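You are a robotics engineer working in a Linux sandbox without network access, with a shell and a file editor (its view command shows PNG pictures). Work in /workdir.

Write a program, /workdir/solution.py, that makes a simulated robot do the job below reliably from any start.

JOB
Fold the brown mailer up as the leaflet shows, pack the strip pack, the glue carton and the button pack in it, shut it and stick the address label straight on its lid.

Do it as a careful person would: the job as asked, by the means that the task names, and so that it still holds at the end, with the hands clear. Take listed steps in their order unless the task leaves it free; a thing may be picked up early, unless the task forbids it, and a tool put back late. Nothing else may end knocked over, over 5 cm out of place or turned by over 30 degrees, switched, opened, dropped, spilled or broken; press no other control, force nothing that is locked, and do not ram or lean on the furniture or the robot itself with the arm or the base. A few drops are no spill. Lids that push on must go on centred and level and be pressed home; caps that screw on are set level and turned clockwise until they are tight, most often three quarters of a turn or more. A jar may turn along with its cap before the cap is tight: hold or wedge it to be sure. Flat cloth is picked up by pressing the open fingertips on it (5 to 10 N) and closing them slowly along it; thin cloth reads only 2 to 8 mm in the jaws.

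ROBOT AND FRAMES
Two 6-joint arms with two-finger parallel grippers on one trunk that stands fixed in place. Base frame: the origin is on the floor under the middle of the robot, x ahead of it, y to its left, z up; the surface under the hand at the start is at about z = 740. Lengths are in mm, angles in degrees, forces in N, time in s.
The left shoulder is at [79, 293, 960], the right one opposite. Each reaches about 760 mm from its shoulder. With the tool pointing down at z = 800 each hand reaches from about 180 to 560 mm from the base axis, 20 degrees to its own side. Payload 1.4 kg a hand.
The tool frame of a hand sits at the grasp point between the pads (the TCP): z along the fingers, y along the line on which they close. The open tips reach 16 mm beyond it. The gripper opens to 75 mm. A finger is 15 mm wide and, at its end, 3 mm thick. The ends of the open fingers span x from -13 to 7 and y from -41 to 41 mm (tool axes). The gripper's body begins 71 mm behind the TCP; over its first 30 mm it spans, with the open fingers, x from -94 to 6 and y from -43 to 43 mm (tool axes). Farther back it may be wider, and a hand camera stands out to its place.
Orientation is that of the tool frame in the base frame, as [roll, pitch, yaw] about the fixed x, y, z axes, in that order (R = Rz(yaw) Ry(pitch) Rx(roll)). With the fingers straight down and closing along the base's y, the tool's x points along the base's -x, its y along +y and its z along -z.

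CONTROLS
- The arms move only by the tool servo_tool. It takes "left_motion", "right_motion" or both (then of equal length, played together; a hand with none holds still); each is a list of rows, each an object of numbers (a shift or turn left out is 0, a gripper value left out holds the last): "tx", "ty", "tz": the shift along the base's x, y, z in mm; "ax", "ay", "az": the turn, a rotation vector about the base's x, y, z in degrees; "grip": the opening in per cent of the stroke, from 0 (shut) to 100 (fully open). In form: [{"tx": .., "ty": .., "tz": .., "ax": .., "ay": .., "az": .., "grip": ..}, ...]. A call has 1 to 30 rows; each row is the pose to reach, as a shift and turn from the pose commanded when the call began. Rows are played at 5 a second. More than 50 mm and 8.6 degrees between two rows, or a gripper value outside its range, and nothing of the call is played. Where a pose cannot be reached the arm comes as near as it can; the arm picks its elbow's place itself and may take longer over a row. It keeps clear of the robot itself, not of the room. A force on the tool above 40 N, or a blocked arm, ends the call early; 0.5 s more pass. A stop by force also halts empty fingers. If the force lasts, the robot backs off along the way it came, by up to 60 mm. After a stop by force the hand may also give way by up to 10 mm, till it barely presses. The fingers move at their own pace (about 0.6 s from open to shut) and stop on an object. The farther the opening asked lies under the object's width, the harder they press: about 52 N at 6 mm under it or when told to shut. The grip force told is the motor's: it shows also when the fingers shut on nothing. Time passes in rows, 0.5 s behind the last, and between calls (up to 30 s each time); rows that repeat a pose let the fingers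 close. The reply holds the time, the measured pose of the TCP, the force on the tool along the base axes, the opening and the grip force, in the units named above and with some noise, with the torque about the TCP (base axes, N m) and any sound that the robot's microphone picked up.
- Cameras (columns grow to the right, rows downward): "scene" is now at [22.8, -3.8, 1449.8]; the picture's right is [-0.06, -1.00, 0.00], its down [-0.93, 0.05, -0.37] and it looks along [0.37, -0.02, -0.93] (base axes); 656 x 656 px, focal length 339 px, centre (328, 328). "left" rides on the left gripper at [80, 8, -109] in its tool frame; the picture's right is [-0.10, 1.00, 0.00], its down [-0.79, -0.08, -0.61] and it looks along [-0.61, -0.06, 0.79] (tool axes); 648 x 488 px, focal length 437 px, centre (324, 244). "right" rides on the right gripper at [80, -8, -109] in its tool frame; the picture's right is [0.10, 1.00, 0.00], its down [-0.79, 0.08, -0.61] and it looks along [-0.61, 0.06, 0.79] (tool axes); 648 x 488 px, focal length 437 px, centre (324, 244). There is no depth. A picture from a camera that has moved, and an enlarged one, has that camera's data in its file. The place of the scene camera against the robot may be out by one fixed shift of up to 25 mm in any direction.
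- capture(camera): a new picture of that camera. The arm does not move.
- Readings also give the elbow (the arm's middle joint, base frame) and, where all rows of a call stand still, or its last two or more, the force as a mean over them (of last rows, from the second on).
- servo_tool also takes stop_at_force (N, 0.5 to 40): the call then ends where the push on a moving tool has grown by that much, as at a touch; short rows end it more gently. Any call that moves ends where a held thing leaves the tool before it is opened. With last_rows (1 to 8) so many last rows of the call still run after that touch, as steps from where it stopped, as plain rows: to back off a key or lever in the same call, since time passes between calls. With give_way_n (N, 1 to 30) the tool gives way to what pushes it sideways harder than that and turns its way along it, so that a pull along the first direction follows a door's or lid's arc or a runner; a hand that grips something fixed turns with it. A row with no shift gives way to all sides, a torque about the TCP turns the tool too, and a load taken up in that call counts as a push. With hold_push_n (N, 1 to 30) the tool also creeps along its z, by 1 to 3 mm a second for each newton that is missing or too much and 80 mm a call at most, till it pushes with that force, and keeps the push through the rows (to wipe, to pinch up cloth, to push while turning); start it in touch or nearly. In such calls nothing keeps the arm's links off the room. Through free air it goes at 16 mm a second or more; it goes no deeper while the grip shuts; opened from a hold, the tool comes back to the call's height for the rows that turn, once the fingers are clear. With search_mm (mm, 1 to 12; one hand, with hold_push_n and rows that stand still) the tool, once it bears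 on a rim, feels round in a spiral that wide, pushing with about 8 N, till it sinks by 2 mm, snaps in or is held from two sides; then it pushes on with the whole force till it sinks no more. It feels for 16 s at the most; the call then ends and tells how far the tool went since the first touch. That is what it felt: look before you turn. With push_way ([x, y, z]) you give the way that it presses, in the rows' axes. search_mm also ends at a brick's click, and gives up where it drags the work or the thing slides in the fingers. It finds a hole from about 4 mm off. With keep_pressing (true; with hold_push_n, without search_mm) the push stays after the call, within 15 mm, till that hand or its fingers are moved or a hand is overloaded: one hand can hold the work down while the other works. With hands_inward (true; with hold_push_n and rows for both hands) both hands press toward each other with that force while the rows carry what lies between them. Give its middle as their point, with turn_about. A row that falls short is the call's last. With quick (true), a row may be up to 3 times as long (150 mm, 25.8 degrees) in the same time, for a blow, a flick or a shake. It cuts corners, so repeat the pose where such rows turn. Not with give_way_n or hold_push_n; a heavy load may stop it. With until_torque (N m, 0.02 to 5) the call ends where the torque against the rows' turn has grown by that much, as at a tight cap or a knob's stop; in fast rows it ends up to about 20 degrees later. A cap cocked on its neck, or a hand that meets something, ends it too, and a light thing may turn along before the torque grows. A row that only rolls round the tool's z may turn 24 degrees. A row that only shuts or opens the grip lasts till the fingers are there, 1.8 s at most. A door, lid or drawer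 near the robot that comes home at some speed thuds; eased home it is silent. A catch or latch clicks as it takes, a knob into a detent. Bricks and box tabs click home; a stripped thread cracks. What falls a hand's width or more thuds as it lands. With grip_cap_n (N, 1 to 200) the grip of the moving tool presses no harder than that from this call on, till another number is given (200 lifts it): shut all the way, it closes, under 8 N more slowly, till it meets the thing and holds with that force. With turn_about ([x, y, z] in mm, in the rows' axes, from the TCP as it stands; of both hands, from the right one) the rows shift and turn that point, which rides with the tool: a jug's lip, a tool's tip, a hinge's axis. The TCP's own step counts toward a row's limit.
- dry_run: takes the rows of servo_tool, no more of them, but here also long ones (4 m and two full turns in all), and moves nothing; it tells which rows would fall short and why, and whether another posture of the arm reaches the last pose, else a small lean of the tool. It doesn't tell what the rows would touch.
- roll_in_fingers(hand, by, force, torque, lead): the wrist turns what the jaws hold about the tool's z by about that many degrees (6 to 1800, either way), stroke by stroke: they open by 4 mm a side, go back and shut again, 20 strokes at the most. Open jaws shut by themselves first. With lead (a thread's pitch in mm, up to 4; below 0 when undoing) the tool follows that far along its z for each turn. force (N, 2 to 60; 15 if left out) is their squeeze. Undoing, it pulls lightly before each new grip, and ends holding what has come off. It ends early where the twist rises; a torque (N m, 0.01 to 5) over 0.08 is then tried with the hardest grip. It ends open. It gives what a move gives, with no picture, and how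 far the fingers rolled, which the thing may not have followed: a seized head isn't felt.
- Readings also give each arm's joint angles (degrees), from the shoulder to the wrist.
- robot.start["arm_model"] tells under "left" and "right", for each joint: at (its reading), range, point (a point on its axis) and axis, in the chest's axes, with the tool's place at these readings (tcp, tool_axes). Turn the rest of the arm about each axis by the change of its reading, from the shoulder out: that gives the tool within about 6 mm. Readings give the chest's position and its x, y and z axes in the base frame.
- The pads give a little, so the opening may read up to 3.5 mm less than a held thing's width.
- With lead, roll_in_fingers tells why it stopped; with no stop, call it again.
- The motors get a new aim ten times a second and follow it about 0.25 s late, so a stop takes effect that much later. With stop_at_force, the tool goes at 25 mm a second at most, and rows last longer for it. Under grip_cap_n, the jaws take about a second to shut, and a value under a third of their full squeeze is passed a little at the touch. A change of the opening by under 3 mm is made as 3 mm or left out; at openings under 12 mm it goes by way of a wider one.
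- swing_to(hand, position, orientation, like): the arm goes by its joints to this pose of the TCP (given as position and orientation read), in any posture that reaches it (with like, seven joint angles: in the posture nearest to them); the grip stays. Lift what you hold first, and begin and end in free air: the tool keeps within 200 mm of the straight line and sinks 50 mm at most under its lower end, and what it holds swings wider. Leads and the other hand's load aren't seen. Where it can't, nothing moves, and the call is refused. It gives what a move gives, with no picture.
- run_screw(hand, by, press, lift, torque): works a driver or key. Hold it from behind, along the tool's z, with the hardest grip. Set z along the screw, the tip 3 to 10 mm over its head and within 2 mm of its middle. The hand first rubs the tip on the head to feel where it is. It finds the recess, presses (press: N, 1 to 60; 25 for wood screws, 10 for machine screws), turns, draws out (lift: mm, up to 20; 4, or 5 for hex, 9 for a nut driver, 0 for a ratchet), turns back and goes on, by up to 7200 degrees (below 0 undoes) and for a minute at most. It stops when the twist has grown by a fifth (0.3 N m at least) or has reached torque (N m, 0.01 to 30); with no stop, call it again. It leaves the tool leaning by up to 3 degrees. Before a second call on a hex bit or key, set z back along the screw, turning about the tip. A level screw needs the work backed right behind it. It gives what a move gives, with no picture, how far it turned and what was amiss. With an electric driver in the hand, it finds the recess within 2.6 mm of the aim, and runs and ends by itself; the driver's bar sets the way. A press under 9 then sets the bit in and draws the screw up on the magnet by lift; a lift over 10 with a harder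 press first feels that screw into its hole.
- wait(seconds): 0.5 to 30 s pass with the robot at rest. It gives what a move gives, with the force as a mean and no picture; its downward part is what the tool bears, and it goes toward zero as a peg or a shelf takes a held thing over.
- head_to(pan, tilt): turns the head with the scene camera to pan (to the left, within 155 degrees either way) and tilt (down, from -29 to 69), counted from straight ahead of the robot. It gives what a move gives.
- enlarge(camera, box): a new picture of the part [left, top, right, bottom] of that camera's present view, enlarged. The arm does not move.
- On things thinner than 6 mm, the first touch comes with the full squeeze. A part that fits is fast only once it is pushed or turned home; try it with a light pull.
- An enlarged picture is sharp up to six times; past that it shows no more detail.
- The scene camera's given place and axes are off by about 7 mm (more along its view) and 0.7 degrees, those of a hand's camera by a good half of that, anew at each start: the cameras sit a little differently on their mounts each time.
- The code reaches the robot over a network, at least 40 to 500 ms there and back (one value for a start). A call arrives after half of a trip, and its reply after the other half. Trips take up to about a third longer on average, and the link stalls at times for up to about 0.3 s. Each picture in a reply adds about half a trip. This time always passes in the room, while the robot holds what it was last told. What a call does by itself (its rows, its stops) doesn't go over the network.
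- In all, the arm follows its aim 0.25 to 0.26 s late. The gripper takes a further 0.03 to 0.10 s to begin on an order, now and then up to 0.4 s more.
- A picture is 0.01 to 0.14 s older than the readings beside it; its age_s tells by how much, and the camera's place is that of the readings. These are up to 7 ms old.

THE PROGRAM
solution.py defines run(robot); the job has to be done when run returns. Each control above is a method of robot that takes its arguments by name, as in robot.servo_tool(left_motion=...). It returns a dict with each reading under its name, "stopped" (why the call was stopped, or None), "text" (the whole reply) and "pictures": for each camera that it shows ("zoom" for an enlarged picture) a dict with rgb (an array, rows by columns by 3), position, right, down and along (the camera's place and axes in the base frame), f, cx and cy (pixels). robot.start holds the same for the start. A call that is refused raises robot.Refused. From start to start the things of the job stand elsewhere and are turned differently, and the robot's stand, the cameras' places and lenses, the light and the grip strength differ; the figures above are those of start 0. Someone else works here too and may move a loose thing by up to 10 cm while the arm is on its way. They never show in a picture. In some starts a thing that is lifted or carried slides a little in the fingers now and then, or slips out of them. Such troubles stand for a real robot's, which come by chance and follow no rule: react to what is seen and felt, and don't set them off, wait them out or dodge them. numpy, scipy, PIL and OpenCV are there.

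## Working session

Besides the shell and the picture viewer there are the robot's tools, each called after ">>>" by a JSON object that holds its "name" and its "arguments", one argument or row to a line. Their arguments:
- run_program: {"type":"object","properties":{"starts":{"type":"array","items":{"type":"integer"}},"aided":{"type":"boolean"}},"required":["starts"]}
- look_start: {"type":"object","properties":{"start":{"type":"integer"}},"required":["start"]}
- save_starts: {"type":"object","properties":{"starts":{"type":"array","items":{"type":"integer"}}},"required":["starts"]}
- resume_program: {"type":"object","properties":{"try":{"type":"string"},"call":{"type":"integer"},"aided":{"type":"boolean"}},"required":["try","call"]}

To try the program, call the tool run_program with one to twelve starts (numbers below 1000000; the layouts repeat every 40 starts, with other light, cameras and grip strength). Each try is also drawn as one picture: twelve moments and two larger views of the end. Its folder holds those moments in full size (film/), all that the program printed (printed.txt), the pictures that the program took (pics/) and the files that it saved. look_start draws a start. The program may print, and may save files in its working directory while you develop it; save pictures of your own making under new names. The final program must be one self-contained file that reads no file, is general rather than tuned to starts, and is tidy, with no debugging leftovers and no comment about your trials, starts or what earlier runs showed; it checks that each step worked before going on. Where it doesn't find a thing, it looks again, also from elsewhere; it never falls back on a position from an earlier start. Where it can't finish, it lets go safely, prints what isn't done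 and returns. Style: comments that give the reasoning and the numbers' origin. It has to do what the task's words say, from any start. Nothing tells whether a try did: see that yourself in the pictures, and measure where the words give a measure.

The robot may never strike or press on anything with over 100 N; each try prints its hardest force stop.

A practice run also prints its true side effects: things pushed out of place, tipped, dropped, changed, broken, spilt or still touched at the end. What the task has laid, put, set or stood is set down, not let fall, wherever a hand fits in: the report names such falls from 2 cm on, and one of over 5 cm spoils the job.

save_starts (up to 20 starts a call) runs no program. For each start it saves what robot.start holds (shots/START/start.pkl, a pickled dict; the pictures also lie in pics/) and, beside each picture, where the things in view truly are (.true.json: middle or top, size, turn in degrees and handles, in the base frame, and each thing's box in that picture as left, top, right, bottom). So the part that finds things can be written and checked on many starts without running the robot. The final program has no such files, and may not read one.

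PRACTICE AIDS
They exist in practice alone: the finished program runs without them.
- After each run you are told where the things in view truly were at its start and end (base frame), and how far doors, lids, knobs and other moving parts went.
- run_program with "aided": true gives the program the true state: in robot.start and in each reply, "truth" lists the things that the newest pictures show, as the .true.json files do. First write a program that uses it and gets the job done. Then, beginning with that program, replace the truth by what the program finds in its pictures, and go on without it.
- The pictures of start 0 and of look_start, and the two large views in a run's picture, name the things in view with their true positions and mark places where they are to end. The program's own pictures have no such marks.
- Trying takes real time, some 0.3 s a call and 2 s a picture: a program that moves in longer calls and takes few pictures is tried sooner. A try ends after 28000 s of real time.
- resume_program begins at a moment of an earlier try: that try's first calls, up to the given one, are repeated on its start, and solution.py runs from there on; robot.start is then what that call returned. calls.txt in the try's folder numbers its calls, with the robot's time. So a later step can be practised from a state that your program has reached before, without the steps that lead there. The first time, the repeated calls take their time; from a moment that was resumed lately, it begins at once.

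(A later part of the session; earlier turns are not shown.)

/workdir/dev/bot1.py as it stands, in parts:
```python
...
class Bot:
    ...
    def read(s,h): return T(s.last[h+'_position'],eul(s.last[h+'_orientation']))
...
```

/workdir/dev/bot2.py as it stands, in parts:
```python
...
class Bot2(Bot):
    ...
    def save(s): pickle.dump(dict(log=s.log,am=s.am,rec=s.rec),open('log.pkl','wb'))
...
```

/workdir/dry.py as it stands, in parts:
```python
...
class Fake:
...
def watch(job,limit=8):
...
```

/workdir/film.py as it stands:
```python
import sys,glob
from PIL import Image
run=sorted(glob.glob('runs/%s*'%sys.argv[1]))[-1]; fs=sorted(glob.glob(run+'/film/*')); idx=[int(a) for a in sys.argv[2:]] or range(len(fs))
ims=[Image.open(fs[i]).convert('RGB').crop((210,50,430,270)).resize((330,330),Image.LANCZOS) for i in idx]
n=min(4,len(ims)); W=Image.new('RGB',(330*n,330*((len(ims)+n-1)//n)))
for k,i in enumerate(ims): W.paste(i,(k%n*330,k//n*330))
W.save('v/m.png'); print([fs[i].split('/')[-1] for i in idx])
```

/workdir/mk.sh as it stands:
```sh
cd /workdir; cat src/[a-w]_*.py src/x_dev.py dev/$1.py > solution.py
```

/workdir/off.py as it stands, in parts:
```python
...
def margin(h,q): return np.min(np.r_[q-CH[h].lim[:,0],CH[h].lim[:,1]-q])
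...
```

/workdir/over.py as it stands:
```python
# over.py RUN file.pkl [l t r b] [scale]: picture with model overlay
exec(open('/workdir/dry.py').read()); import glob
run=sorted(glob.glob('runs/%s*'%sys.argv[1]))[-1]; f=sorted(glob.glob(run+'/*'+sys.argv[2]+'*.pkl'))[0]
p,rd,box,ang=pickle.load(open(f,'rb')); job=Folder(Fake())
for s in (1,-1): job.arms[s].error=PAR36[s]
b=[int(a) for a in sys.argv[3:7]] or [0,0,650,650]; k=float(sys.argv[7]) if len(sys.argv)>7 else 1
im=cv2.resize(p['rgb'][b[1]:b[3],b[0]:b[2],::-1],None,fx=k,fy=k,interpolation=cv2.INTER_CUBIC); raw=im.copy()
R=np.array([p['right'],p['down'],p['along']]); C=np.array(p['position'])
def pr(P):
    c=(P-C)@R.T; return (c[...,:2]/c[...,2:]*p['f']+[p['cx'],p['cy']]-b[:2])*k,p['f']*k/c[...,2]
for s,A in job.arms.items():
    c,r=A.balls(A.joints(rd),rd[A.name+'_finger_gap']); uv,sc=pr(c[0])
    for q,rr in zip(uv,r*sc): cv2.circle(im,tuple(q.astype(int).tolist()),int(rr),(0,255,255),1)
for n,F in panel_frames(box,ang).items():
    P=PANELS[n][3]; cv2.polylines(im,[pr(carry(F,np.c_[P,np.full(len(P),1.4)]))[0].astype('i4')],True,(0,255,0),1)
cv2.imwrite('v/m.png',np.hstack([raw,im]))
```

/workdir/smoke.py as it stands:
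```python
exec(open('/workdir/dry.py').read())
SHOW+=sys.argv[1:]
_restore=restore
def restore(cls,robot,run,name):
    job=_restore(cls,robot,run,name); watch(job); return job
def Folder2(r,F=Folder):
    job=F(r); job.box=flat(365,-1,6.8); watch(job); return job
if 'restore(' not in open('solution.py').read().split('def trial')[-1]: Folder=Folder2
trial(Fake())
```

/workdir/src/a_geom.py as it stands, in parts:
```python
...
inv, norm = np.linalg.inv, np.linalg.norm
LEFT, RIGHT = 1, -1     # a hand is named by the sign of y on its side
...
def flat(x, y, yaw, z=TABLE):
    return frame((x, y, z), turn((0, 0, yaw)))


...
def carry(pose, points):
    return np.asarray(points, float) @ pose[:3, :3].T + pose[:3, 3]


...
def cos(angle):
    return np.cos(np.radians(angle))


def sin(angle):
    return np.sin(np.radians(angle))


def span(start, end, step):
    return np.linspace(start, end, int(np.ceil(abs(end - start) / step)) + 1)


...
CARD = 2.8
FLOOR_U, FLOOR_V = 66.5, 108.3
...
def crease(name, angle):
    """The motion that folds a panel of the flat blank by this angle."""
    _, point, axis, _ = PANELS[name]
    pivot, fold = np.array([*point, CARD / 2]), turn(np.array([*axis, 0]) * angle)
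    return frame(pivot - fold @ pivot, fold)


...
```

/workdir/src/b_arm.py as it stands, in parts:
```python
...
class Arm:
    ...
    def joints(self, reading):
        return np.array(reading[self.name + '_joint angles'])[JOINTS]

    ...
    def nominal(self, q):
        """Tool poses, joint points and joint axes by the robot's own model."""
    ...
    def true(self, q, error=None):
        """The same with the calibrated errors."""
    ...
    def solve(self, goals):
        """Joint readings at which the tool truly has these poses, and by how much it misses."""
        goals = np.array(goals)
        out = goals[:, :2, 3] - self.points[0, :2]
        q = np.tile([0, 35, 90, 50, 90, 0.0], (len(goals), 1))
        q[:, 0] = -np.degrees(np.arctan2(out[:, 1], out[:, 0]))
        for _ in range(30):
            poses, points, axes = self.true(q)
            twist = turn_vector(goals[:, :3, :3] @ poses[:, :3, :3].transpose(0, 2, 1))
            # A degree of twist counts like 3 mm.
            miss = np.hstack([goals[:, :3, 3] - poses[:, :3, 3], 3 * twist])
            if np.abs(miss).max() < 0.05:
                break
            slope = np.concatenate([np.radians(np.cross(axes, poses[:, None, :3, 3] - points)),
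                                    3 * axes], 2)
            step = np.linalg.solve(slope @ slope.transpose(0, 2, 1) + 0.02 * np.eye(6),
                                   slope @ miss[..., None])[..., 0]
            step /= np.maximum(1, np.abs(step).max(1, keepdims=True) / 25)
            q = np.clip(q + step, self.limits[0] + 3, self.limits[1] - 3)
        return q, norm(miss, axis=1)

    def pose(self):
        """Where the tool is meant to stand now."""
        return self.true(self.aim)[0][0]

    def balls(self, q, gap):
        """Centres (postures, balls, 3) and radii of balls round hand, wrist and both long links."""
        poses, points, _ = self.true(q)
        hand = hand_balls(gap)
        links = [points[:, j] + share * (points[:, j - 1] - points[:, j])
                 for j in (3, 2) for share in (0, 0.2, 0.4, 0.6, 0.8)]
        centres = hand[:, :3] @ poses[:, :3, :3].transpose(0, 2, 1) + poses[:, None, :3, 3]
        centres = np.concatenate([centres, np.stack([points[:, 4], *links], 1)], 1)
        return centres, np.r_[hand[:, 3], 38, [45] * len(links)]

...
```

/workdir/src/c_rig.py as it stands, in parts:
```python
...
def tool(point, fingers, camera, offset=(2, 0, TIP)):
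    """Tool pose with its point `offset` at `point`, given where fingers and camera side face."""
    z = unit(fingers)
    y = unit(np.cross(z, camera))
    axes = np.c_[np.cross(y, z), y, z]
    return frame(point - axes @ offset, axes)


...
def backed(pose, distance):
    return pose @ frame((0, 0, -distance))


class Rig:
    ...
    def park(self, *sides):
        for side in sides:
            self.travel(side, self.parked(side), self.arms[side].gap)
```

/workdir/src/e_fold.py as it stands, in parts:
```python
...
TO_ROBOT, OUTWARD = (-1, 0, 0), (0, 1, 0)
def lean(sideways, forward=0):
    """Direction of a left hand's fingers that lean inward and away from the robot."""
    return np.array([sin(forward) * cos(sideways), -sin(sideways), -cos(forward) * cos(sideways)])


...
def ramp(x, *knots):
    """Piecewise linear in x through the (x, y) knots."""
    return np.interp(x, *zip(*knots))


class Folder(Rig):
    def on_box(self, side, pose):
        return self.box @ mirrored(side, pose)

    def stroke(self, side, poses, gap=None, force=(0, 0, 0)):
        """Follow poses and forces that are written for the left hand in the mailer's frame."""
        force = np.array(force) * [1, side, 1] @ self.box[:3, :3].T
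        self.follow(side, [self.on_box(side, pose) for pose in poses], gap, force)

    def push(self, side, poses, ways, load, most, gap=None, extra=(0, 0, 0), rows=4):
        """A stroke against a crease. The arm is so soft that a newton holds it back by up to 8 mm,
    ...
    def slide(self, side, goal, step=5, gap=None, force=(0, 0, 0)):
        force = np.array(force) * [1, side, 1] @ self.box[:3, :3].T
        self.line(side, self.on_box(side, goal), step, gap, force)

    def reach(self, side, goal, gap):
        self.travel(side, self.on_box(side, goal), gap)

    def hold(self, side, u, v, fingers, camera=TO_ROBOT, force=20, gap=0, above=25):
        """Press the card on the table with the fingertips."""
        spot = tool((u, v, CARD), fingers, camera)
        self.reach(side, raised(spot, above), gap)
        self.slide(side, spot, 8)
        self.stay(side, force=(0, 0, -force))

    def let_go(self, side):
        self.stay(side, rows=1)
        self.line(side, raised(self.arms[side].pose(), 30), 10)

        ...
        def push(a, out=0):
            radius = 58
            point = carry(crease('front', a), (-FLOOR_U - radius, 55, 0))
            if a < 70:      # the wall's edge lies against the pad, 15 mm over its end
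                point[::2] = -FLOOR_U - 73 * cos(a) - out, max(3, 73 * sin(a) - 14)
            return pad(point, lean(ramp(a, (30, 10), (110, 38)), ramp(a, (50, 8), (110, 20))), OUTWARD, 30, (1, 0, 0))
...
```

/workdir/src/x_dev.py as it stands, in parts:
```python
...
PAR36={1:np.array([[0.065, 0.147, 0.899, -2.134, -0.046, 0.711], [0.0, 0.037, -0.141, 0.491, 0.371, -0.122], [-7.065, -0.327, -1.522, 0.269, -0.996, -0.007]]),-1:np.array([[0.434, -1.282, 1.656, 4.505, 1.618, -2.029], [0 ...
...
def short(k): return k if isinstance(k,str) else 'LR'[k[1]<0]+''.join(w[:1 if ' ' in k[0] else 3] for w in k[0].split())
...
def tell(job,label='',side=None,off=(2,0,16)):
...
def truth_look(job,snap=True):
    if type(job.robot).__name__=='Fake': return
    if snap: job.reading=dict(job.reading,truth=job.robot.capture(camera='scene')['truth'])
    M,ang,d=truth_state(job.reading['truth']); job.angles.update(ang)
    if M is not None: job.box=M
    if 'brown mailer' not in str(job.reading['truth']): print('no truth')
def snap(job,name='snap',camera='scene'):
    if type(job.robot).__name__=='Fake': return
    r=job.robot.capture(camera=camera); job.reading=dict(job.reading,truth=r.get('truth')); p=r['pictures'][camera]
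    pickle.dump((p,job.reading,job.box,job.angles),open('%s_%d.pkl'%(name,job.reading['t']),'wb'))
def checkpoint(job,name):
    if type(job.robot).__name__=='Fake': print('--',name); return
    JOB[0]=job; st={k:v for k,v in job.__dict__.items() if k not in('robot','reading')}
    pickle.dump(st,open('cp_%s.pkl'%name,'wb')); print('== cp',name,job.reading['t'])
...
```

View /workdir/v/m.png

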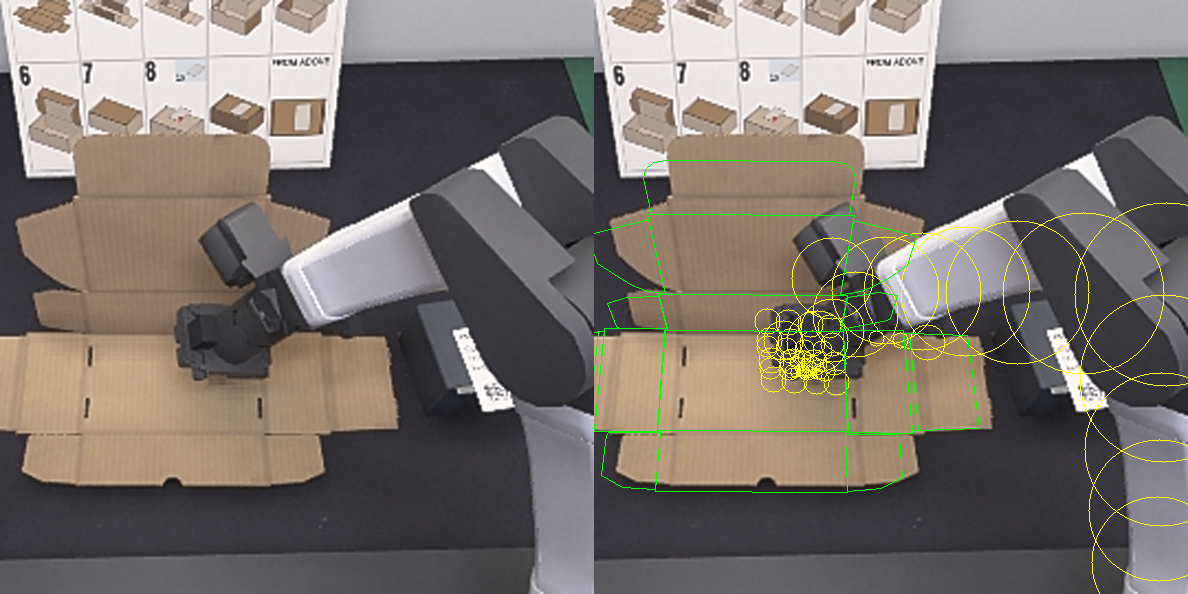

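```bash
cd /workdir && cat > t2.py <<'E'
exec(open('/workdir/dry.py').read()); import glob
p,rd,box,ang=pickle.load(open(glob.glob('runs/037*/snap*.pkl')[0],'rb')); job=Folder(Fake()); A=job.arms[-1]; A.error=PAR36[-1]
T,P,X=A.true(A.joints(rd)); print(A.joints(rd)); print(carry(inv(T[0]),P[0])); print(X[0]@T[0][:3,:3]); print(carry(inv(box),P[0])); print(X[0]@box[:3,:3]*10)
T,P,X=A.nominal([0,30,90,0,90,0]); print(P[0],X[0],T[0][:3,3])
E
python3 t2.py; python3 - <<'E'
from PIL import Image
import glob
fs=['shots/36/pics/000_scene.png','shots/9/pics/000_scene.png','shots/16/pics/000_scene.png']
fs=[sorted(glob.glob('/workdir/shots/%d/pics/*scene.png'%s))[0] for s in (36,9,16,2)]
W=Image.new('RGB',(1312,700))
for k,f in enumerate(fs): W.paste(Image.open(f).crop((0,50,656,400)),(k%2*656,k//2*350))
W.save('/workdir/v/m.png')
E
```

```text
[ 34.3  33.9 118.5   0.6  72.1 -56.7]
[[  98.   302.5 -289.1]
 [  73.3  278.4 -318.7]
 [ -74.8  116.8 -465.9]
 [ -61.7   10.7 -237.4]
 [ -64.5  -33.7 -166.4]
 [ -44.    -0.  -131. ]]
[[-0.4 -0.2 -0.9]
 [-0.8  0.5  0.3]
 [-0.8  0.5  0.3]
 [-0.8  0.5  0.3]
 [ 0.5  0.9 -0. ]
 [ 0.   0.   1. ]]
[[-310.8 -308.8  171.3]
 [-295.3 -296.8  212.4]
 [-181.7 -210.1  434.4]
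 [ -46.7 -113.2  244.6]
 [   5.3  -75.8  190.5]
 [ -19.6  -82.6  144.2]]
[[-0.1  0.  10. ]
 [-5.9  8.1 -0.1]
 [-5.9  8.1 -0.1]
 [-5.9  8.1 -0.1]
 [-7.5 -5.5 -3.7]
 [ 1.3  4.3 -9. ]]
[[  59.9 -300.   919.2]
 [  79.9 -300.   960.1]
 [ 211.9 -300.  1188.7]
 [ 454.1 -300.  1118.1]
 [ 537.9 -300.  1115.3]
 [ 548.7 -300.  1063.4]] [[ 0.   0.   1. ]
 [-0.   1.   0. ]
 [-0.   1.  -0. ]
 [-0.   1.  -0. ]
 [-0.5 -0.  -0.9]
 [ 0.9  0.  -0.5]] [ 640.2 -300.   959.8]
```

View /workdir/v/m.png

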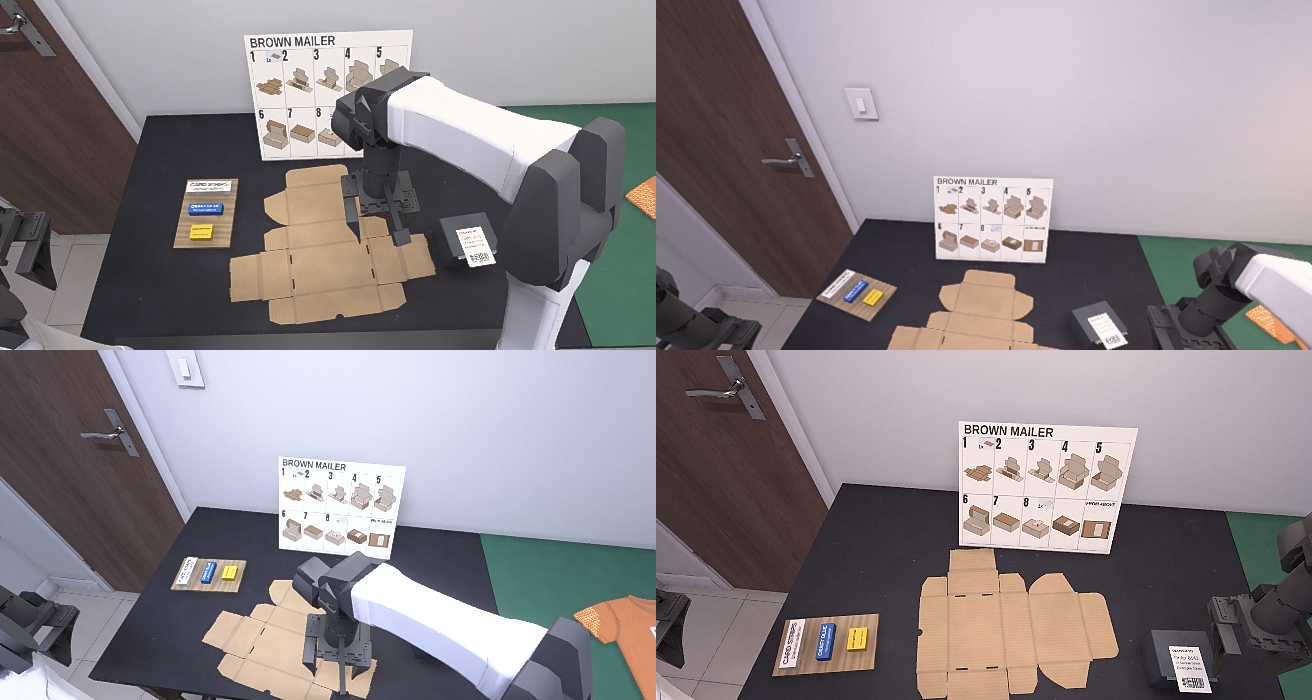

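```bash
cd /workdir
python3 - <<'E'
s=open('src/b_arm.py').read()
s=s.replace("poses, points, _ = self.true(q)\n        hand","poses, points, axes = self.true(q)\n        hand")
s=s.replace("np.stack([points[:, 4], *links], 1)], 1)\n        return centres, np.r_[hand[:, 3], 38, [45] * len(links)]","np.stack([points[:, 4], motor, *links], 1)], 1)\n        return centres, np.r_[hand[:, 3], 38, 40, [45] * len(links)]")
s=s.replace("        links = [points[:, j] + share","        motor = points[:, 4] - 27 * axes[:, 4]\n        links = [points[:, j] + share")
open('src/b_arm.py','w').write(s)
s=open('src/e_fold.py').read()
s=s.rstrip('\n')+'''

    def fold_ear(self, s, wall):
        name, end = (wall + ' ear', LEFT), 1 if wall == 'back' else -1
        self.hold(-s, *HOLD[wall]); tell(self,'hold',-s)
        standing = crease(wall, self.angles[wall])

        def way(e):
            return (standing @ crease(name, e))[:3, 2]

        def behind(e, out=0):
            point = carry(standing @ crease(name, e), (end * (FLOOR_U + 28), 150, -5 - out))
            if wall == 'back':
                fingers = lean(ramp(e, (0, 42), (90, 30), (150, 12)), ramp(e, (20, 0), (90, 18), (150, 32)))
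                camera = (-1, -ramp(e, (0, 0), (90, 1.5)), 0)
            else:
                fingers = lean(ramp(e, (0, 5), (90, 18)), ramp(e, (0, 22), (90, 12)))
                camera = (-1, -ramp(e, (90, 2), (150, 1.2)), 0)
            return tool(point, fingers, camera)

        first = self.angles.get((name[0], s), 0) - 4
        self.reach(s, backed(behind(first, 12), 60), 0)
        self.slide(s, behind(first, 12), 10)
        arc = np.r_[span(first, 162, 8), [162] * 3]
        self.push(s, [behind(e) for e in arc], [way(e) for e in arc], 0.8, 3.5)
        self.stroke(s, [behind(e) for e in span(150, 66, 10)]); tell(self,'back',s)
        self.angles[name[0], s] = 85
        self.slide(s, backed(behind(66, 5), 70), 14); tell(self,'out',s)
HOLD={'front':(-30,55,lean(20,14),TO_ROBOT,20),'back':(-30,55,lean(20,14),TO_ROBOT,20)}
'''
open('src/e_fold.py','w').write(s)
E
cat > holdopt.py <<'E'
exec(open('/workdir/dry.py').read())
import itertools
def record(job,side,fn):
    """run fn with holding switched off; returns worker postures, orders and gap"""
    Q=[];C=[];G=[]; A=job.arms[side]; o=A.order; hold=job.hold; job.hold=lambda *a,**k:None; lg=job.let_go; job.let_go=lambda *a:None
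    job.reach=lambda s,g,gap: (setattr(A,'aim',A.solve([job.on_box(s,g)])[0][0]),setattr(A,'gap',gap)) if s==side else None
    def order(q,f): p=o(q,f); Q.append(q); C.append(A.ordered); G.append(A.gap); return p
    A.order=order; fn(); return np.array(Q),np.array(C),max(G)
def search(job,side,rec,us,vs,sls,fls,cams,f=20,cost=lambda u,v,sl,fl:0,top=8,angles={}):
    Q,C,g=rec; Q=Q[::2]; C=C[::2]; A=job.arms[side]; B=job.arms[-side]; res=[]
    cq,r=A.balls(Q,g); cc,_=A.balls(C,g); big=r>8; cq=cq[:,big].reshape(-1,3); cc=cc[:,big].reshape(-1,3); r=np.tile(r[big],len(Q))
    cand=list(itertools.product(us,vs,sls,fls,cams))
    q,miss=B.solve([job.on_box(-side,tool((u,v,CARD),lean(sl,fl),(-cos(c),sin(c),0))) for u,v,sl,fl,c in cand])
    room=job.room(-side,q,0,angles,('arm','table','floor',('outer',-side))); walls=np.min(list(room.values()),0)
    for k in np.nonzero((miss<2)&(walls>0))[0]:
        B.aim=q[k]; B.drag*=0; B.order(q[k],np.array([0,0,-f])); b,rb=B.balls([q[k],B.ordered],0); m=rb>8
        a1=(norm(cq[:,None]-b[0,m],axis=2)-rb[m]-r[:,None]).min(); a2=(norm(cc[:,None]-b[1,m],axis=2)-rb[m]-r[:,None]).min()
        res.append((min(walls[k]-8,a1-15,a2-32,8)-cost(*cand[k][:4]),*cand[k],walls[k],a1,a2,np.abs(B.ordered-q[k]).max()))
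    res.sort(reverse=True); print('score u v side fwd cam | walls arm ARM wind')
    for x in res[:top]: print(np.array(x))
E
cat > t2.py <<'E'
exec(open('/workdir/holdopt.py').read())
for wall in ('front','back'):
    job=Folder(Fake()); job.box=flat(405,5,-3); job.park(1,-1); job.angles={'back':86,'front':84}; watch(job); job.actual=lambda s:job.arms[s].pose()
    rec=record(job,1,lambda:job.fold_ear(1,wall))
    search(job,1,rec,(-45,-25,0,20),(20,40,60,80),(0,10,20),(8,16,24),(-40,0,40,80),cost=lambda u,v,sl,fl:v/20+np.hypot(sl,fl)/8+abs(u)/30,top=5)
E
sh mk.sh f1; python3 t2.py
```

```text
464 L 4   {'Lfe': '-6@2'}
464 L 4   {'Lfe': '-3@0'}
464 L 3   {'front': '-2@2'}
464 L 3   {'front': '-2@0'}
score u v side fwd cam | walls arm ARM wind
[  3.8 -25.   20.   10.   16.    0.   19.8  55.5  59.    5.9]
[  3.2 -25.   40.    0.   16.    0.   20.4  61.2  43.4   5.7]
[  3.  -25.   20.   20.   16.    0.   19.6  69.3  94.    8.7]
[  2.8 -25.   40.   10.   16.    0.   19.8  74.4  79.3   5.8]
[  2.2 -25.   60.    0.   16.    0.   20.4  80.3  63.3   5.5]
464 L 4   {'Lbe': '-4@1'}
464 L 4   {'Lbe': '-5@0'}
464 L 3   {'Lwin': '-4@2'}
464 L 3   {'Lwin': '-12@2'}
464 L 3   {'Lwin': '-12@0'}
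621 L 10   {'Lwin': '-4@1'}
score u v side fwd cam | walls arm ARM wind
[  3.  -25.   20.   20.   16.    0.   19.6  30.6  40.6   8.7]
[  2.  -25.   40.   20.   16.    0.   17.9  45.1  59.9   8.4]
[  1.8 -25.   60.   10.   16.    0.   19.7  49.7  46.8   5.7]
[  1.  -25.   60.   20.   16.    0.   16.2  61.6  79.7   8.1]
[  0.8 -25.   80.   10.   16.    0.   18.1  66.4  66.3   5.6]
```

```bash
cd /workdir && python3 - <<'E'
s=open('src/e_fold.py').read()
s=s.replace("ramp(e, (20, 0), (90, 18), (150, 32)))\n                camera = (-1, -ramp(e, (0, 0), (90, 1.5)), 0)","ramp(e, (20, 0), (90, 24), (150, 38)))\n                camera = (-1, -ramp(e, (0, 0), (70, 1.2), (140, 3)), 0)")
s=s.replace("self.hold(-s, *HOLD[wall])","self.hold(-s, -25, 40, lean(15, 16), TO_ROBOT, 20)")
s=s[:s.index("HOLD={")]
open('src/e_fold.py','w').write(s)
E
cat > dev/f1.py <<'E'
def trial(robot):
    job=restore(Folder,robot,'037_start36','front'); job.told={}; tell(job); job.angles.update(front=81,back=80)
    job.fold_ear(1,'front'); job.let_go(-1); truth_look(job); tell(job,'end'); checkpoint(job,'ear1')
    job.fold_ear(1,'back'); job.let_go(-1); job.park(1,-1); truth_look(job); tell(job,'end'); checkpoint(job,'ear2')
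E
sh mk.sh f1; python3 smoke.py lid tuck back; tail -1 runs/037_start36/calls.txt
```

```text
600 R 4   {'floor': '0@3'}
600 R 2   {'floor': '0@0'}
464 L 4   {'Lfe': '-6@3'}
464 L 4   {'Lfe': '-1@0'}
683 R 1   {'floor': '0@0'}
-- ear1
600 R 4   {'floor': '0@3'}
600 R 2   {'floor': '0@0'}
116 266.9 s captureTraceback (most recent call last):
  File "/workdir/smoke.py", line 9, in <module>
    trial(Fake())
    ~~~~~^^^^^^^^
  File "<string>", line 684, in trial
  File "<string>", line 617, in fold_ear
  File "<string>", line 475, in reach
  File "<string>", line 401, in travel
sol.Failed: the left arm cannot reach its work
```

```bash
cd /workdir && cat > t2.py <<'E'
exec(open('/workdir/dry.py').read())
job=Folder(Fake()); job.box=flat(412,8,-6.8); A=job.arms[1]; A.error=PAR36[1]
for sl in (30,42,55):
  for fl in (0,10,20):
    out=[]
    for c in (-30,0,30):
        g=tool((80,150,28),lean(sl,fl),(-cos(c),sin(c),0)); q,m=A.solve([job.on_box(1,backed(g,d)) for d in (0,60)])
        r=job.room(1,q,0,{'back':80}); out.append('%4.0f %s w%3.0f'%(m.max(),q[1,3:].round(),r['wing',1].min()))
    print(sl,fl,' | '.join(out))
E
python3 t2.py
```

```text
30 0    0 [78. 60. 20.] w  7 |    0 [81. 60. -4.] w -5 |    0 [ 78.  60. -28.] w -7
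30 10    0 [54. 59. 24.] w  2 |    0 [55. 59.  1.] w -0 |    0 [ 53.  59. -25.] w-10
30 20    0 [34. 58. 28.] w  6 |    0 [35. 58.  5.] w -3 |    0 [ 34.  59. -21.] w-14
42 0    0 [85. 48. 11.] w 19 |    6 [ 85.  48. -10.] w 12 |    0 [ 82.  48. -32.] w  3
42 10    0 [59. 47. 15.] w 18 |    0 [59. 47. -5.] w 14 |    0 [ 58.  47. -27.] w  2
42 20    0 [40. 45. 20.] w 21 |    0 [40. 45.  1.] w 15 |    0 [ 39.  46. -22.] w -2
55 0   10 [85. 36. -2.] w 35 |   10 [ 85.  36. -19.] w 31 |   52 [ 85.  36. -35.] w 24
55 10    0 [72. 35.  2.] w 35 |    0 [ 71.  34. -14.] w 32 |    0 [ 70.  34. -31.] w 23
55 20    0 [53. 32.  8.] w 38 |    0 [53. 32. -7.] w 35 |    0 [ 51.  32. -25.] w 24
```

```bash
cd /workdir && sed -i 's/ramp(e, (20, 0), (90, 24), (150, 38)))/ramp(e, (20, 7), (90, 24), (150, 38)))/; s/(0, 42), (90, 30), (150, 12)/(0, 45), (90, 30), (150, 12)/; s/camera = (-1, -ramp(e, (0, 0), (70, 1.2), (140, 3)), 0)/camera = (-1, -ramp(e, (0, 0.2), (70, 1.2), (140, 3)), 0)/' src/e_fold.py; sh mk.sh f1; python3 smoke.py lid tuck back | grep -v floor
```

```text
464 L 4   {'Lfe': '-6@3'}
464 L 4   {'Lfe': '-1@0'}
-- ear1
464 L 4   {'Lbe': '-4@1'}
464 L 4   {'Lbe': '-3@0'}
464 L 3   {'Lfe': '-6@2'}
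464 L 3   {'Lfe': '-7@0', 'ARM': '28@2'}
464 L 3   {'Lfe': '-1@0', 'ARM': '28@0'}
621 L 10   {'Lfe': '-7@1'}
-- ear2
```

>>> {"name": "resume_program", "arguments": {
  "try": "037_start36",
  "call": 116,
  "aided": true
}}

```text
start 36: the program ran to its end; ended at 349 s after 38 calls; force stops 0; side effects: none; picture: runs/038_start36/film.png
truly, at the start (base frame, mm): brown mailer middle [365.0, -1.0, 741.0], turned -83.0 degrees; strip pack middle [617.0, 342.0, 757.0], turned -90.0 degrees; brown mailer inside top [369.0, 0.0, 743.0], turned -83.0 degrees; glue carton middle [542.0, 343.0, 757.0], turned -90.0 degrees; button pack middle [467.0, 343.0, 757.0], turned -90.0 degrees; address label middle [374.0, -343.0, 815.0], turned -82.0 degrees; brown mailer right front ear middle [280.0, -147.0, 741.0], turned to -0.0 degrees (shut 90.0, open 0.0); brown mailer right outer wall middle [382.0, -145.0, 741.0], turned to 0.0 degrees (shut 90.0, open 0.0); brown mailer front wall middle [263.0, -13.0, 741.0], turned to 0.0 degrees (shut 90.0, open 0.0); brown mailer right wall top middle [387.0, -184.0, 741.0], turned to 0.0 degrees (shut 90.0, open 0.0); brown mailer right inner wall middle [391.0, -223.0, 741.0], turned to 0.0 degrees (shut 90.0, open 0.0); brown mailer right back ear middle [482.0, -123.0, 741.0], turned to 0.0 degrees (shut 90.0, open 0.0); brown mailer back wall middle [467.0, 11.0, 741.0], turned to -0.0 degrees (shut 90.0, open 0.0); brown mailer left front ear middle [248.0, 121.0, 741.0], turned to -0.0 degrees (shut 90.0, open 0.0); label feeder middle [406.0, -338.0, 777.0], turned -82.0 degrees; brown mailer left outer wall middle [348.0, 143.0, 741.0], turned to 0.0 degrees (shut 90.0, open 0.0)
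truly, at the end (base frame, mm): brown mailer middle [412.0, 8.0, 741.0], turned -97.0 degrees; strip pack middle [617.0, 342.0, 757.0], turned -90.0 degrees; brown mailer inside top [416.0, 8.0, 743.0], turned -97.0 degrees; glue carton middle [542.0, 343.0, 757.0], turned -90.0 degrees; button pack middle [467.0, 343.0, 757.0], turned -90.0 degrees; address label middle [374.0, -343.0, 815.0], turned -82.0 degrees; label feeder middle [406.0, -338.0, 777.0], turned -82.0 degrees; brown mailer right inner wall middle [386.0, -214.0, 742.0], turned to 0.0 degrees (shut 90.0, open 0.0); brown mailer left inner wall middle [438.0, 231.0, 742.0], turned to -0.0 degrees (shut 90.0, open 0.0); brown mailer right wall top middle [391.0, -175.0, 742.0], turned to 0.4 degrees (shut 90.0, open 0.0); brown mailer left wall top middle [434.0, 192.0, 742.0], turned to 0.3 degrees (shut 90.0, open 0.0); brown mailer left front ear middle [375.0, 123.0, 785.0], turned to 81.3 degrees (shut 90.0, open 0.0); order picking board middle [542.0, 343.0, 744.0], turned -90.0 degrees; brown mailer right front ear middle [314.0, -116.0, 773.0], turned to -9.1 degrees (shut 90.0, open 0.0); brown mailer right lid wing middle [489.0, -126.0, 878.0], turned to 0.2 degrees (shut 90.0, open 0.0); brown mailer left outer wall middle [429.0, 152.0, 742.0], turned to 0.0 degrees (shut 90.0, open 0.0)
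truly, parts that move: brown mailer right front ear turns from 90 (shut) to 0 (open) degrees: -0 at the start, -25.3 to 0.6 on the way, -9.1 at the end; brown mailer right outer wall turns from 90 (shut) to 0 (open) degrees: 0 at the start, 0 to 0 on the way, 0 at the end; brown mailer front wall turns from 90 (shut) to 0 (open) degrees: 0 at the start, 0 to 146.1 on the way, 70.2 at the end; brown mailer right wall top turns from 90 (shut) to 0 (open) degrees: 0 at the start, 0 to 0.5 on the way, 0.4 at the end; brown mailer right inner wall turns from 90 (shut) to 0 (open) degrees: 0 at the start, 0 to 0 on the way, 0 at the end; brown mailer right back ear turns from 90 (shut) to 0 (open) degrees: 0 at the start, -12.9 to 0 on the way, -12.8 at the end; brown mailer back wall turns from 90 (shut) to 0 (open) degrees: -0 at the start, -0 to 80 on the way, 79.1 at the end; brown mailer left front ear turns from 90 (shut) to 0 (open) degrees: -0 at the start, -25.3 to 157.5 on the way, 81.3 at the end
267   box[412.    8.2  -6.9   0. ] Lfe=-9 Rfe=-9
278 hold [-10.4  -7.2  -9.6] front=81 back=79 Rbe=-13
287 load 0.6 [ 2.1 -1.6  0.8] Lfe=13 front=84
289 load 1.2 [-5.3  2.2 -2.4] Lfe=28 front=88 Lbe=-13
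291 load 1.5 [-4.5  0.2 -3.7] Lfe=67
292 load 1.4 [-4.   0.7 -3.2] Lfe=104 front=82
294 load 0.9 [-5.3  0.5 -3. ] Lfe=137 front=72
295 load 0.6 [-3.5  2.3 -3.9] Lfe=158 front=69
297 load 0.4 [-2.1  3.4 -3.6] Lfe=156
300 back [-4.   0.8 -2.8] Lfe=85
302 out [ 0.6 -1.8  0.9]
304 end 
== cp ear1 304.5
309 hold [-7.9 -4.5 -8.1]
322 load 0.0 [-9.   1.9 -8.7]
323 load 0.0 [-5.7  1.7 -6. ]
325 load 0.0 [-8.8 -0.5 -7.4]
327 load 0.4 [-3.   1.2 -5.4]
328 load 0.8 [-4.7 -0.8 -4.7]
329 load 0.4 [3.6 0.8 3.6] Lfe=87
331 load 0.1 [2.6 1.3 0.3] Lfe=85
334 back [4.9 1.5 1.4] Lfe=81
336 out [ 0.9 -1.  -2.5]
348 end 
== cp ear2 348.0
```

```bash
cd /workdir && ls runs/038_start36/pics | tail -4; python3 film.py 038 4 5 6 7 8 9 10 11
```

```text
175_scene.json
175_scene.png
197_scene.json
197_scene.png
['04_265s.png', '05_267s.png', '06_300s.png', '07_305s.png', '08_322s.png', '09_342s.png', '10_348s.png', '11_349s.png']
```

View /workdir/v/m.png

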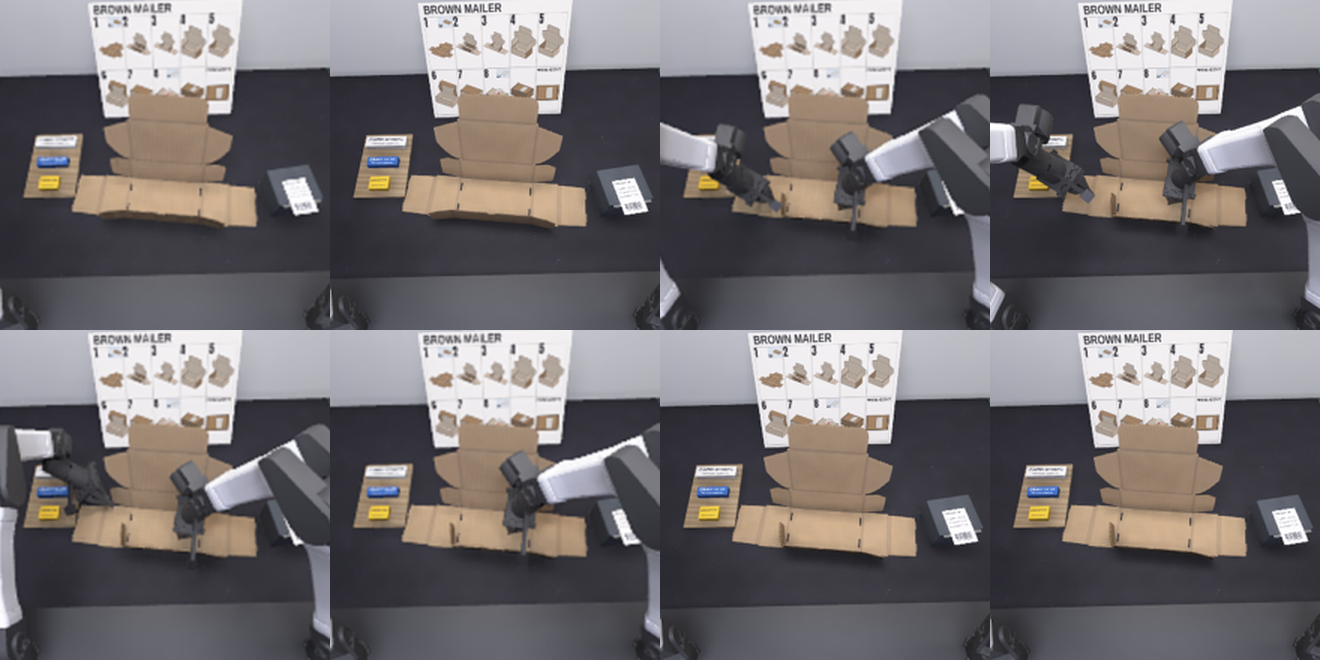

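```bash
cd /workdir
grep capture runs/038_start36/calls.txt | tail -2; python3 - <<'E'
s=open('src/e_fold.py').read()
s=s.replace('''        self.reach(s, backed(behind(first, 12), 60), 0)
        self.slide(s, behind(first, 12), 10)
''','''        self.reach(s, backed(behind(first, 24), 60), 0); tell(self,'before',s)
        self.slide(s, behind(first, 24), 10); tell(self,'behind %d'%first,s)
        self.slide(s, behind(first), 10)
''').replace("ramp(e, (20, 7), (90, 24), (150, 38))","ramp(e, (20, 10), (90, 24), (150, 38))")
s=s.replace("TO_ROBOT, 20); tell(self,'hold',-s)\n        standing","TO_ROBOT, 20); snap(self); tell(self,'hold',-s)\n        standing")
open('src/e_fold.py','w').write(s)
E
cat > dev/f1.py <<'E'
def trial(robot):
    job=restore(Folder,robot,'038_start36','ear1'); job.told={}; tell(job); print(job.angles)
    job.fold_ear(1,'back'); job.let_go(-1); job.park(1,-1); truth_look(job); tell(job,'end'); checkpoint(job,'ear2')
    job.fold_ear(-1,'front'); job.fold_ear(-1,'back'); job.let_go(1); job.park(-1,1); truth_look(job); tell(job,'end'); checkpoint(job,'ear4')
E
sh mk.sh f1; python3 smoke.py lid tuck back | grep -v floor
```

```text
134 304.8 s capture
154 348.3 s capture
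{('inner', 1): -0.0, ('inner', -1): 0.0, ('top', 1): 0.3, ('top', -1): 0.4, ('front ear', -1): -9.1, ('outer', 1): 0.0, ('outer', -1): 0.0, ('front ear', 1): 85.4, 'back': 79.1, 'front': 69.1, ('back ear', -1): -12.9, 'lid': 0.4, ('wing', -1): 0.2, ('back ear', 1): 0.0, ('wing', 1): -0.4}
619 L 3   {'Lbe': '-4@2'}
464 L 4   {'Lbe': '-4@0'}
464 L 4   {'Lbe': '-3@0'}
464 L 3   {'Lfe': '-10@2'}
464 L 3   {'Lfe': '-8@0', 'ARM': '29@2'}
464 L 3   {'ARM': '29@0'}
622 L 10   {'Lfe': '-10@1'}
-- ear2
617 R 28   {'PLATE': '18@27'}
618 R 7   {'plate': '14@1', 'PLATE': '7@0'}
619 R 3   {'Rfe': '-3@2'}
464 R 4   {'Rfe': '-6@2'}
619 R 3   {'Rbe': '-6@2'}
464 R 4   {'Rbe': '-6@0'}
464 R 4   {'Rbe': '0@0'}
464 R 4   {'Rfe': '-4@3'}
464 R 4   {'Rfe': '-10@0'}
622 R 10   {'Rfe': '-10@1'}
-- ear4
```

```bash
cd /workdir && python3 - <<'E'
s=open('src/e_fold.py').read()
s=s.replace("ramp(e, (0, 22), (90, 12)))\n                camera = (-1, -ramp(e, (90, 2), (150, 1.2)), 0)","12)\n                camera = (-1, -ramp(e, (0, 2.6), (90, 2), (150, 1.2)), 0)")
s=s.replace("behind(first, 24)","behind(first, 16)")
open('src/e_fold.py','w').write(s)
E
cat > dev/f1.py <<'E'
def trial(robot):
    job=restore(Folder,robot,'038_start36','ear1'); job.told={}; job.angles['back ear',1]=-13
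    job.fold_ear(1,'back'); job.let_go(-1); job.park(1,-1); truth_look(job); tell(job,'end'); checkpoint(job,'ear2')
    job.fold_ear(-1,'back'); job.fold_ear(-1,'front'); job.let_go(1); job.park(-1,1); truth_look(job); tell(job,'end'); checkpoint(job,'ear4')
E
sh mk.sh f1; python3 smoke.py lid tuck back | grep -v floor | tail -12
```

```text
464 L 4   {'Lbe': '0@0'}
464 L 4   {'Lfe': '-3@3'}
464 L 4   {'Lfe': '-10@0', 'ARM': '29@3'}
464 L 3   {'ARM': '29@0'}
622 L 10   {'Lfe': '-10@1'}
-- ear2
619 R 2   {'Rbe': '-6@1'}
464 R 4   {'Rbe': '-6@0'}
464 R 4   {'Rbe': '0@0'}
619 R 2   {'Rfe': '-6@0'}
464 R 4   {'Rfe': '-6@0'}
-- ear4
```

>>> {"name": "resume_program", "arguments": {
  "try": "038_start36",
  "call": 134,
  "aided": true
}}

```text
start 36: the program ran to its end; ended at 424 s after 59 calls; force stops 0; side effects: none; picture: runs/039_start36/film.png
truly, at the start (base frame, mm): brown mailer middle [365.0, -1.0, 741.0], turned -83.0 degrees; strip pack middle [617.0, 342.0, 757.0], turned -90.0 degrees; brown mailer inside top [369.0, 0.0, 743.0], turned -83.0 degrees; glue carton middle [542.0, 343.0, 757.0], turned -90.0 degrees; button pack middle [467.0, 343.0, 757.0], turned -90.0 degrees; address label middle [374.0, -343.0, 815.0], turned -82.0 degrees; brown mailer right front ear middle [280.0, -147.0, 741.0], turned to -0.0 degrees (shut 90.0, open 0.0); brown mailer right outer wall middle [382.0, -145.0, 741.0], turned to 0.0 degrees (shut 90.0, open 0.0); brown mailer front wall middle [263.0, -13.0, 741.0], turned to 0.0 degrees (shut 90.0, open 0.0); brown mailer right wall top middle [387.0, -184.0, 741.0], turned to 0.0 degrees (shut 90.0, open 0.0); brown mailer right inner wall middle [391.0, -223.0, 741.0], turned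 to 0.0 degrees (shut 90.0, open 0.0); brown mailer right back ear middle [482.0, -123.0, 741.0], turned to 0.0 degrees (shut 90.0, open 0.0); brown mailer back wall middle [467.0, 11.0, 741.0], turned to -0.0 degrees (shut 90.0, open 0.0); brown mailer left front ear middle [248.0, 121.0, 741.0], turned to -0.0 degrees (shut 90.0, open 0.0); label feeder middle [406.0, -338.0, 777.0], turned -82.0 degrees; brown mailer left outer wall middle [348.0, 143.0, 741.0], turned to 0.0 degrees (shut 90.0, open 0.0)
truly, at the end (base frame, mm): brown mailer middle [416.0, 9.0, 742.0], turned -95.0 degrees; strip pack middle [617.0, 343.0, 757.0], turned -90.0 degrees; brown mailer inside top [420.0, 9.0, 743.0], turned -95.0 degrees; glue carton middle [542.0, 343.0, 757.0], turned -90.0 degrees; button pack middle [467.0, 344.0, 757.0], turned -90.0 degrees; address label middle [374.0, -343.0, 815.0], turned -82.0 degrees; label feeder middle [406.0, -338.0, 777.0], turned -82.0 degrees; brown mailer right inner wall middle [397.0, -214.0, 742.0], turned to -0.0 degrees (shut 90.0, open 0.0); brown mailer left inner wall middle [435.0, 233.0, 742.0], turned to -0.0 degrees (shut 90.0, open 0.0); brown mailer left wall top middle [431.0, 194.0, 742.0], turned to 0.3 degrees (shut 90.0, open 0.0); brown mailer right wall top middle [400.0, -175.0, 742.0], turned to 0.4 degrees (shut 90.0, open 0.0); brown mailer left front ear middle [373.0, 123.0, 785.0], turned to 80.6 degrees (shut 90.0, open 0.0); order picking board middle [542.0, 343.0, 744.0], turned -90.0 degrees; brown mailer left outer wall middle [428.0, 154.0, 742.0], turned to 0.0 degrees (shut 90.0, open 0.0); brown mailer right outer wall middle [403.0, -135.0, 742.0], turned to 0.0 degrees (shut 90.0, open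 0.0); brown mailer right front ear middle [355.0, -89.0, 786.0], turned to 93.6 degrees (shut 90.0, open 0.0)
truly, parts that move: brown mailer right front ear turns from 90 (shut) to 0 (open) degrees: -0 at the start, -9.1 to 171.4 on the way, 93.6 at the end; brown mailer right outer wall turns from 90 (shut) to 0 (open) degrees: 0 at the start, 0 to 0 on the way, 0 at the end; brown mailer front wall turns from 90 (shut) to 0 (open) degrees: 0 at the start, 0 to 90 on the way, 67.3 at the end; brown mailer right wall top turns from 90 (shut) to 0 (open) degrees: 0 at the start, 0 to 0.4 on the way, 0.4 at the end; brown mailer right inner wall turns from 90 (shut) to 0 (open) degrees: 0 at the start, 0 to 0 on the way, -0 at the end; brown mailer right back ear turns from 90 (shut) to 0 (open) degrees: 0 at the start, -12.9 to 0 on the way, -3.4 at the end; brown mailer back wall turns from 90 (shut) to 0 (open) degrees: -0 at the start, -0 to 82.2 on the way, 40.3 at the end; brown mailer left front ear turns from 90 (shut) to 0 (open) degrees: -0 at the start, -9.1 to 157.5 on the way, 80.6 at the end
309 hold [-7.9 -4.5 -8.5] box[412.2   8.4  -6.6   0. ] front=69 Lfe=85 Rfe=-9 back=79 Rbe=-13
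318 before [ -6.6  -3.9 -12. ] Lbe=-13
321 behind -17 [-0.8  1.8  3.2]
323 load 0.1 [-6.3 -0.7 -9. ] Lbe=15 back=81
325 load 0.2 [-2.4  2.4 -7. ] Lbe=34
327 load 0.7 [-2.8  4.1 -6. ] Lbe=61
328 load 1.0 [-6.4  0.8 -5.7] Lbe=95
330 load 1.2 [-3.2 -1.2 -3.6] Lbe=127 back=79
332 load 1.4 [-0.1  3.6  1. ] Lbe=151 back=70 Lfe=96
333 load 1.3 [2.2 3.2 1.5] Lbe=153 Lfe=85
336 back [ 4.2 -0.6  1.1] Lbe=83 front=71 Lfe=81
338 out [-1.1  0.8 -3.2]
350 end 
== cp ear2 350.4
358 hold [-7.3  3.3 -3.4]
362 before [-4.7 -2.1 -4.3]
364 behind -16 [ 16.9 -14.6   5.1] box[415.6   9.6  -5.    0. ] Rbe=-2 back=32
367 load 0.3 [-5.5 -2.4 -4.9] back=40
369 load 0.0 [-6.6  1.6 -3.6]
370 load 0.0 [-5.2 -0.  -2.9]
372 load 0.0 [-2.5  0.5 -2.9]
374 load 0.0 [-1.4  0.9 -1.5]
375 load 0.1 [-0.9  0.7 -0.7]
377 load 0.3 [-1.4  0.2 -1.3]
380 back [ 1.6 -0.7 -0.6]
382 out [ 0.9  0.8 -1.2]
386 hold [-4.8  2.7 -3.8]
391 before [-5.1 -4.6 -3.1]
394 behind -13 [-5.2 -2.1 -2. ]
396 load 0.7 [ 2.2  0.2 -1.1] Rfe=5 front=80
398 load 0.8 [ 1.2 -1.7 -3.1] Rfe=21 front=86
400 load 2.0 [-7.8 -6.9 -7.2] Rfe=39 front=90
401 load 2.5 [-6.9 -4.9 -5.8] Rfe=103 front=85
403 load 1.6 [-6.2  1.3 -2.8] Rfe=145 front=68
404 load 0.8 [-7.2 -1.7 -3.5] Rfe=171
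406 load 0.0 [-6.4 -1.8 -4.3]
408 back [-3.4 -0.1 -1.3] Rfe=94
410 out [1.  0.6 1. ]
423 end 
== cp ear4 423.2
```

```bash
cd /workdir && cat > t2.py <<'E'
exec(open('/workdir/dry.py').read())
job=restore(Folder,Fake(),'039_start36','ear2'); print(job.angles['back'],job.angles['back ear',-1],job.box[:2,3])
pl=job.play; n=[0]
def p2(s,q,gap=None,force=(0,0,0)):
    if s==-1 and n[0]<2:
        n[0]+=1; q=np.array(q); r=job.room(s,q,0,{'back':70})
        for k in range(max(0,len(q)-7),len(q)): print(q[k],carry(inv(job.box)@job.arms[s].true(q[k])[0][0],(2,0,16)),{short(a):int(b[k]) for a,b in r.items() if b[k]<25})
    pl(s,q,gap,force)
job.play=p2; job.fold_ear(-1,'back')
E
python3 t2.py; python3 film.py 039 6 7 8 9
```

```text
79.1 -12.9 [412.3   8.3]
[-14.4  18.1 104.4  48.   70.4  -2.8] [  21.8 -327.3  133.6] {}
[-12.8  22.2 103.2  43.8  65.9   1.1] [  41.1 -303.9  120.7] {}
[-11.1  26.3 102.   39.7  61.4   5. ] [  58.  -279.9  108.3] {}
[ -9.5  30.4 100.8  35.5  56.8   8.9] [  72.3 -255.6   96.5] {}
[-7.9 34.5 99.6 31.3 52.3 12.8] [  83.9 -231.3   85.3] {}
[-6.2 38.5 98.3 27.1 47.8 16.7] [  92.6 -207.3   74.5] {}
[-4.6 42.6 97.1 23.  43.3 20.6] [  98.3 -184.    64.2] {'Rbe': 23}
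[-3.6 43.6 97.3 20.9 43.5 21.9] [  99.5 -176.9   57.2] {'Rbe': 13}
[-2.7 44.7 97.3 18.8 43.7 23.2] [ 100.8 -169.8   50.2] {'Rbe': 4}
[-1.7 45.8 97.3 16.8 44.  24.5] [ 102.  -162.8   43.3] {'Rbe': -1, 'Rwin': 22}
[-0.8 46.9 97.2 14.9 44.2 25.8] [ 103.2 -155.7   36.3] {'Rbe': 0, 'Rwin': 15}
[ 0.2 48.1 97.  13.  44.5 27. ] [ 104.4 -148.6   29.3] {'Rbe': 0, 'Rwin': 13}
[ 1.1 49.4 96.6 11.2 44.7 28.3] [ 105.7 -141.5   22.4] {'table': 21, 'Rbe': 0, 'Rwin': 11}
['06_351s.png', '07_359s.png', '08_380s.png', '09_408s.png']
```

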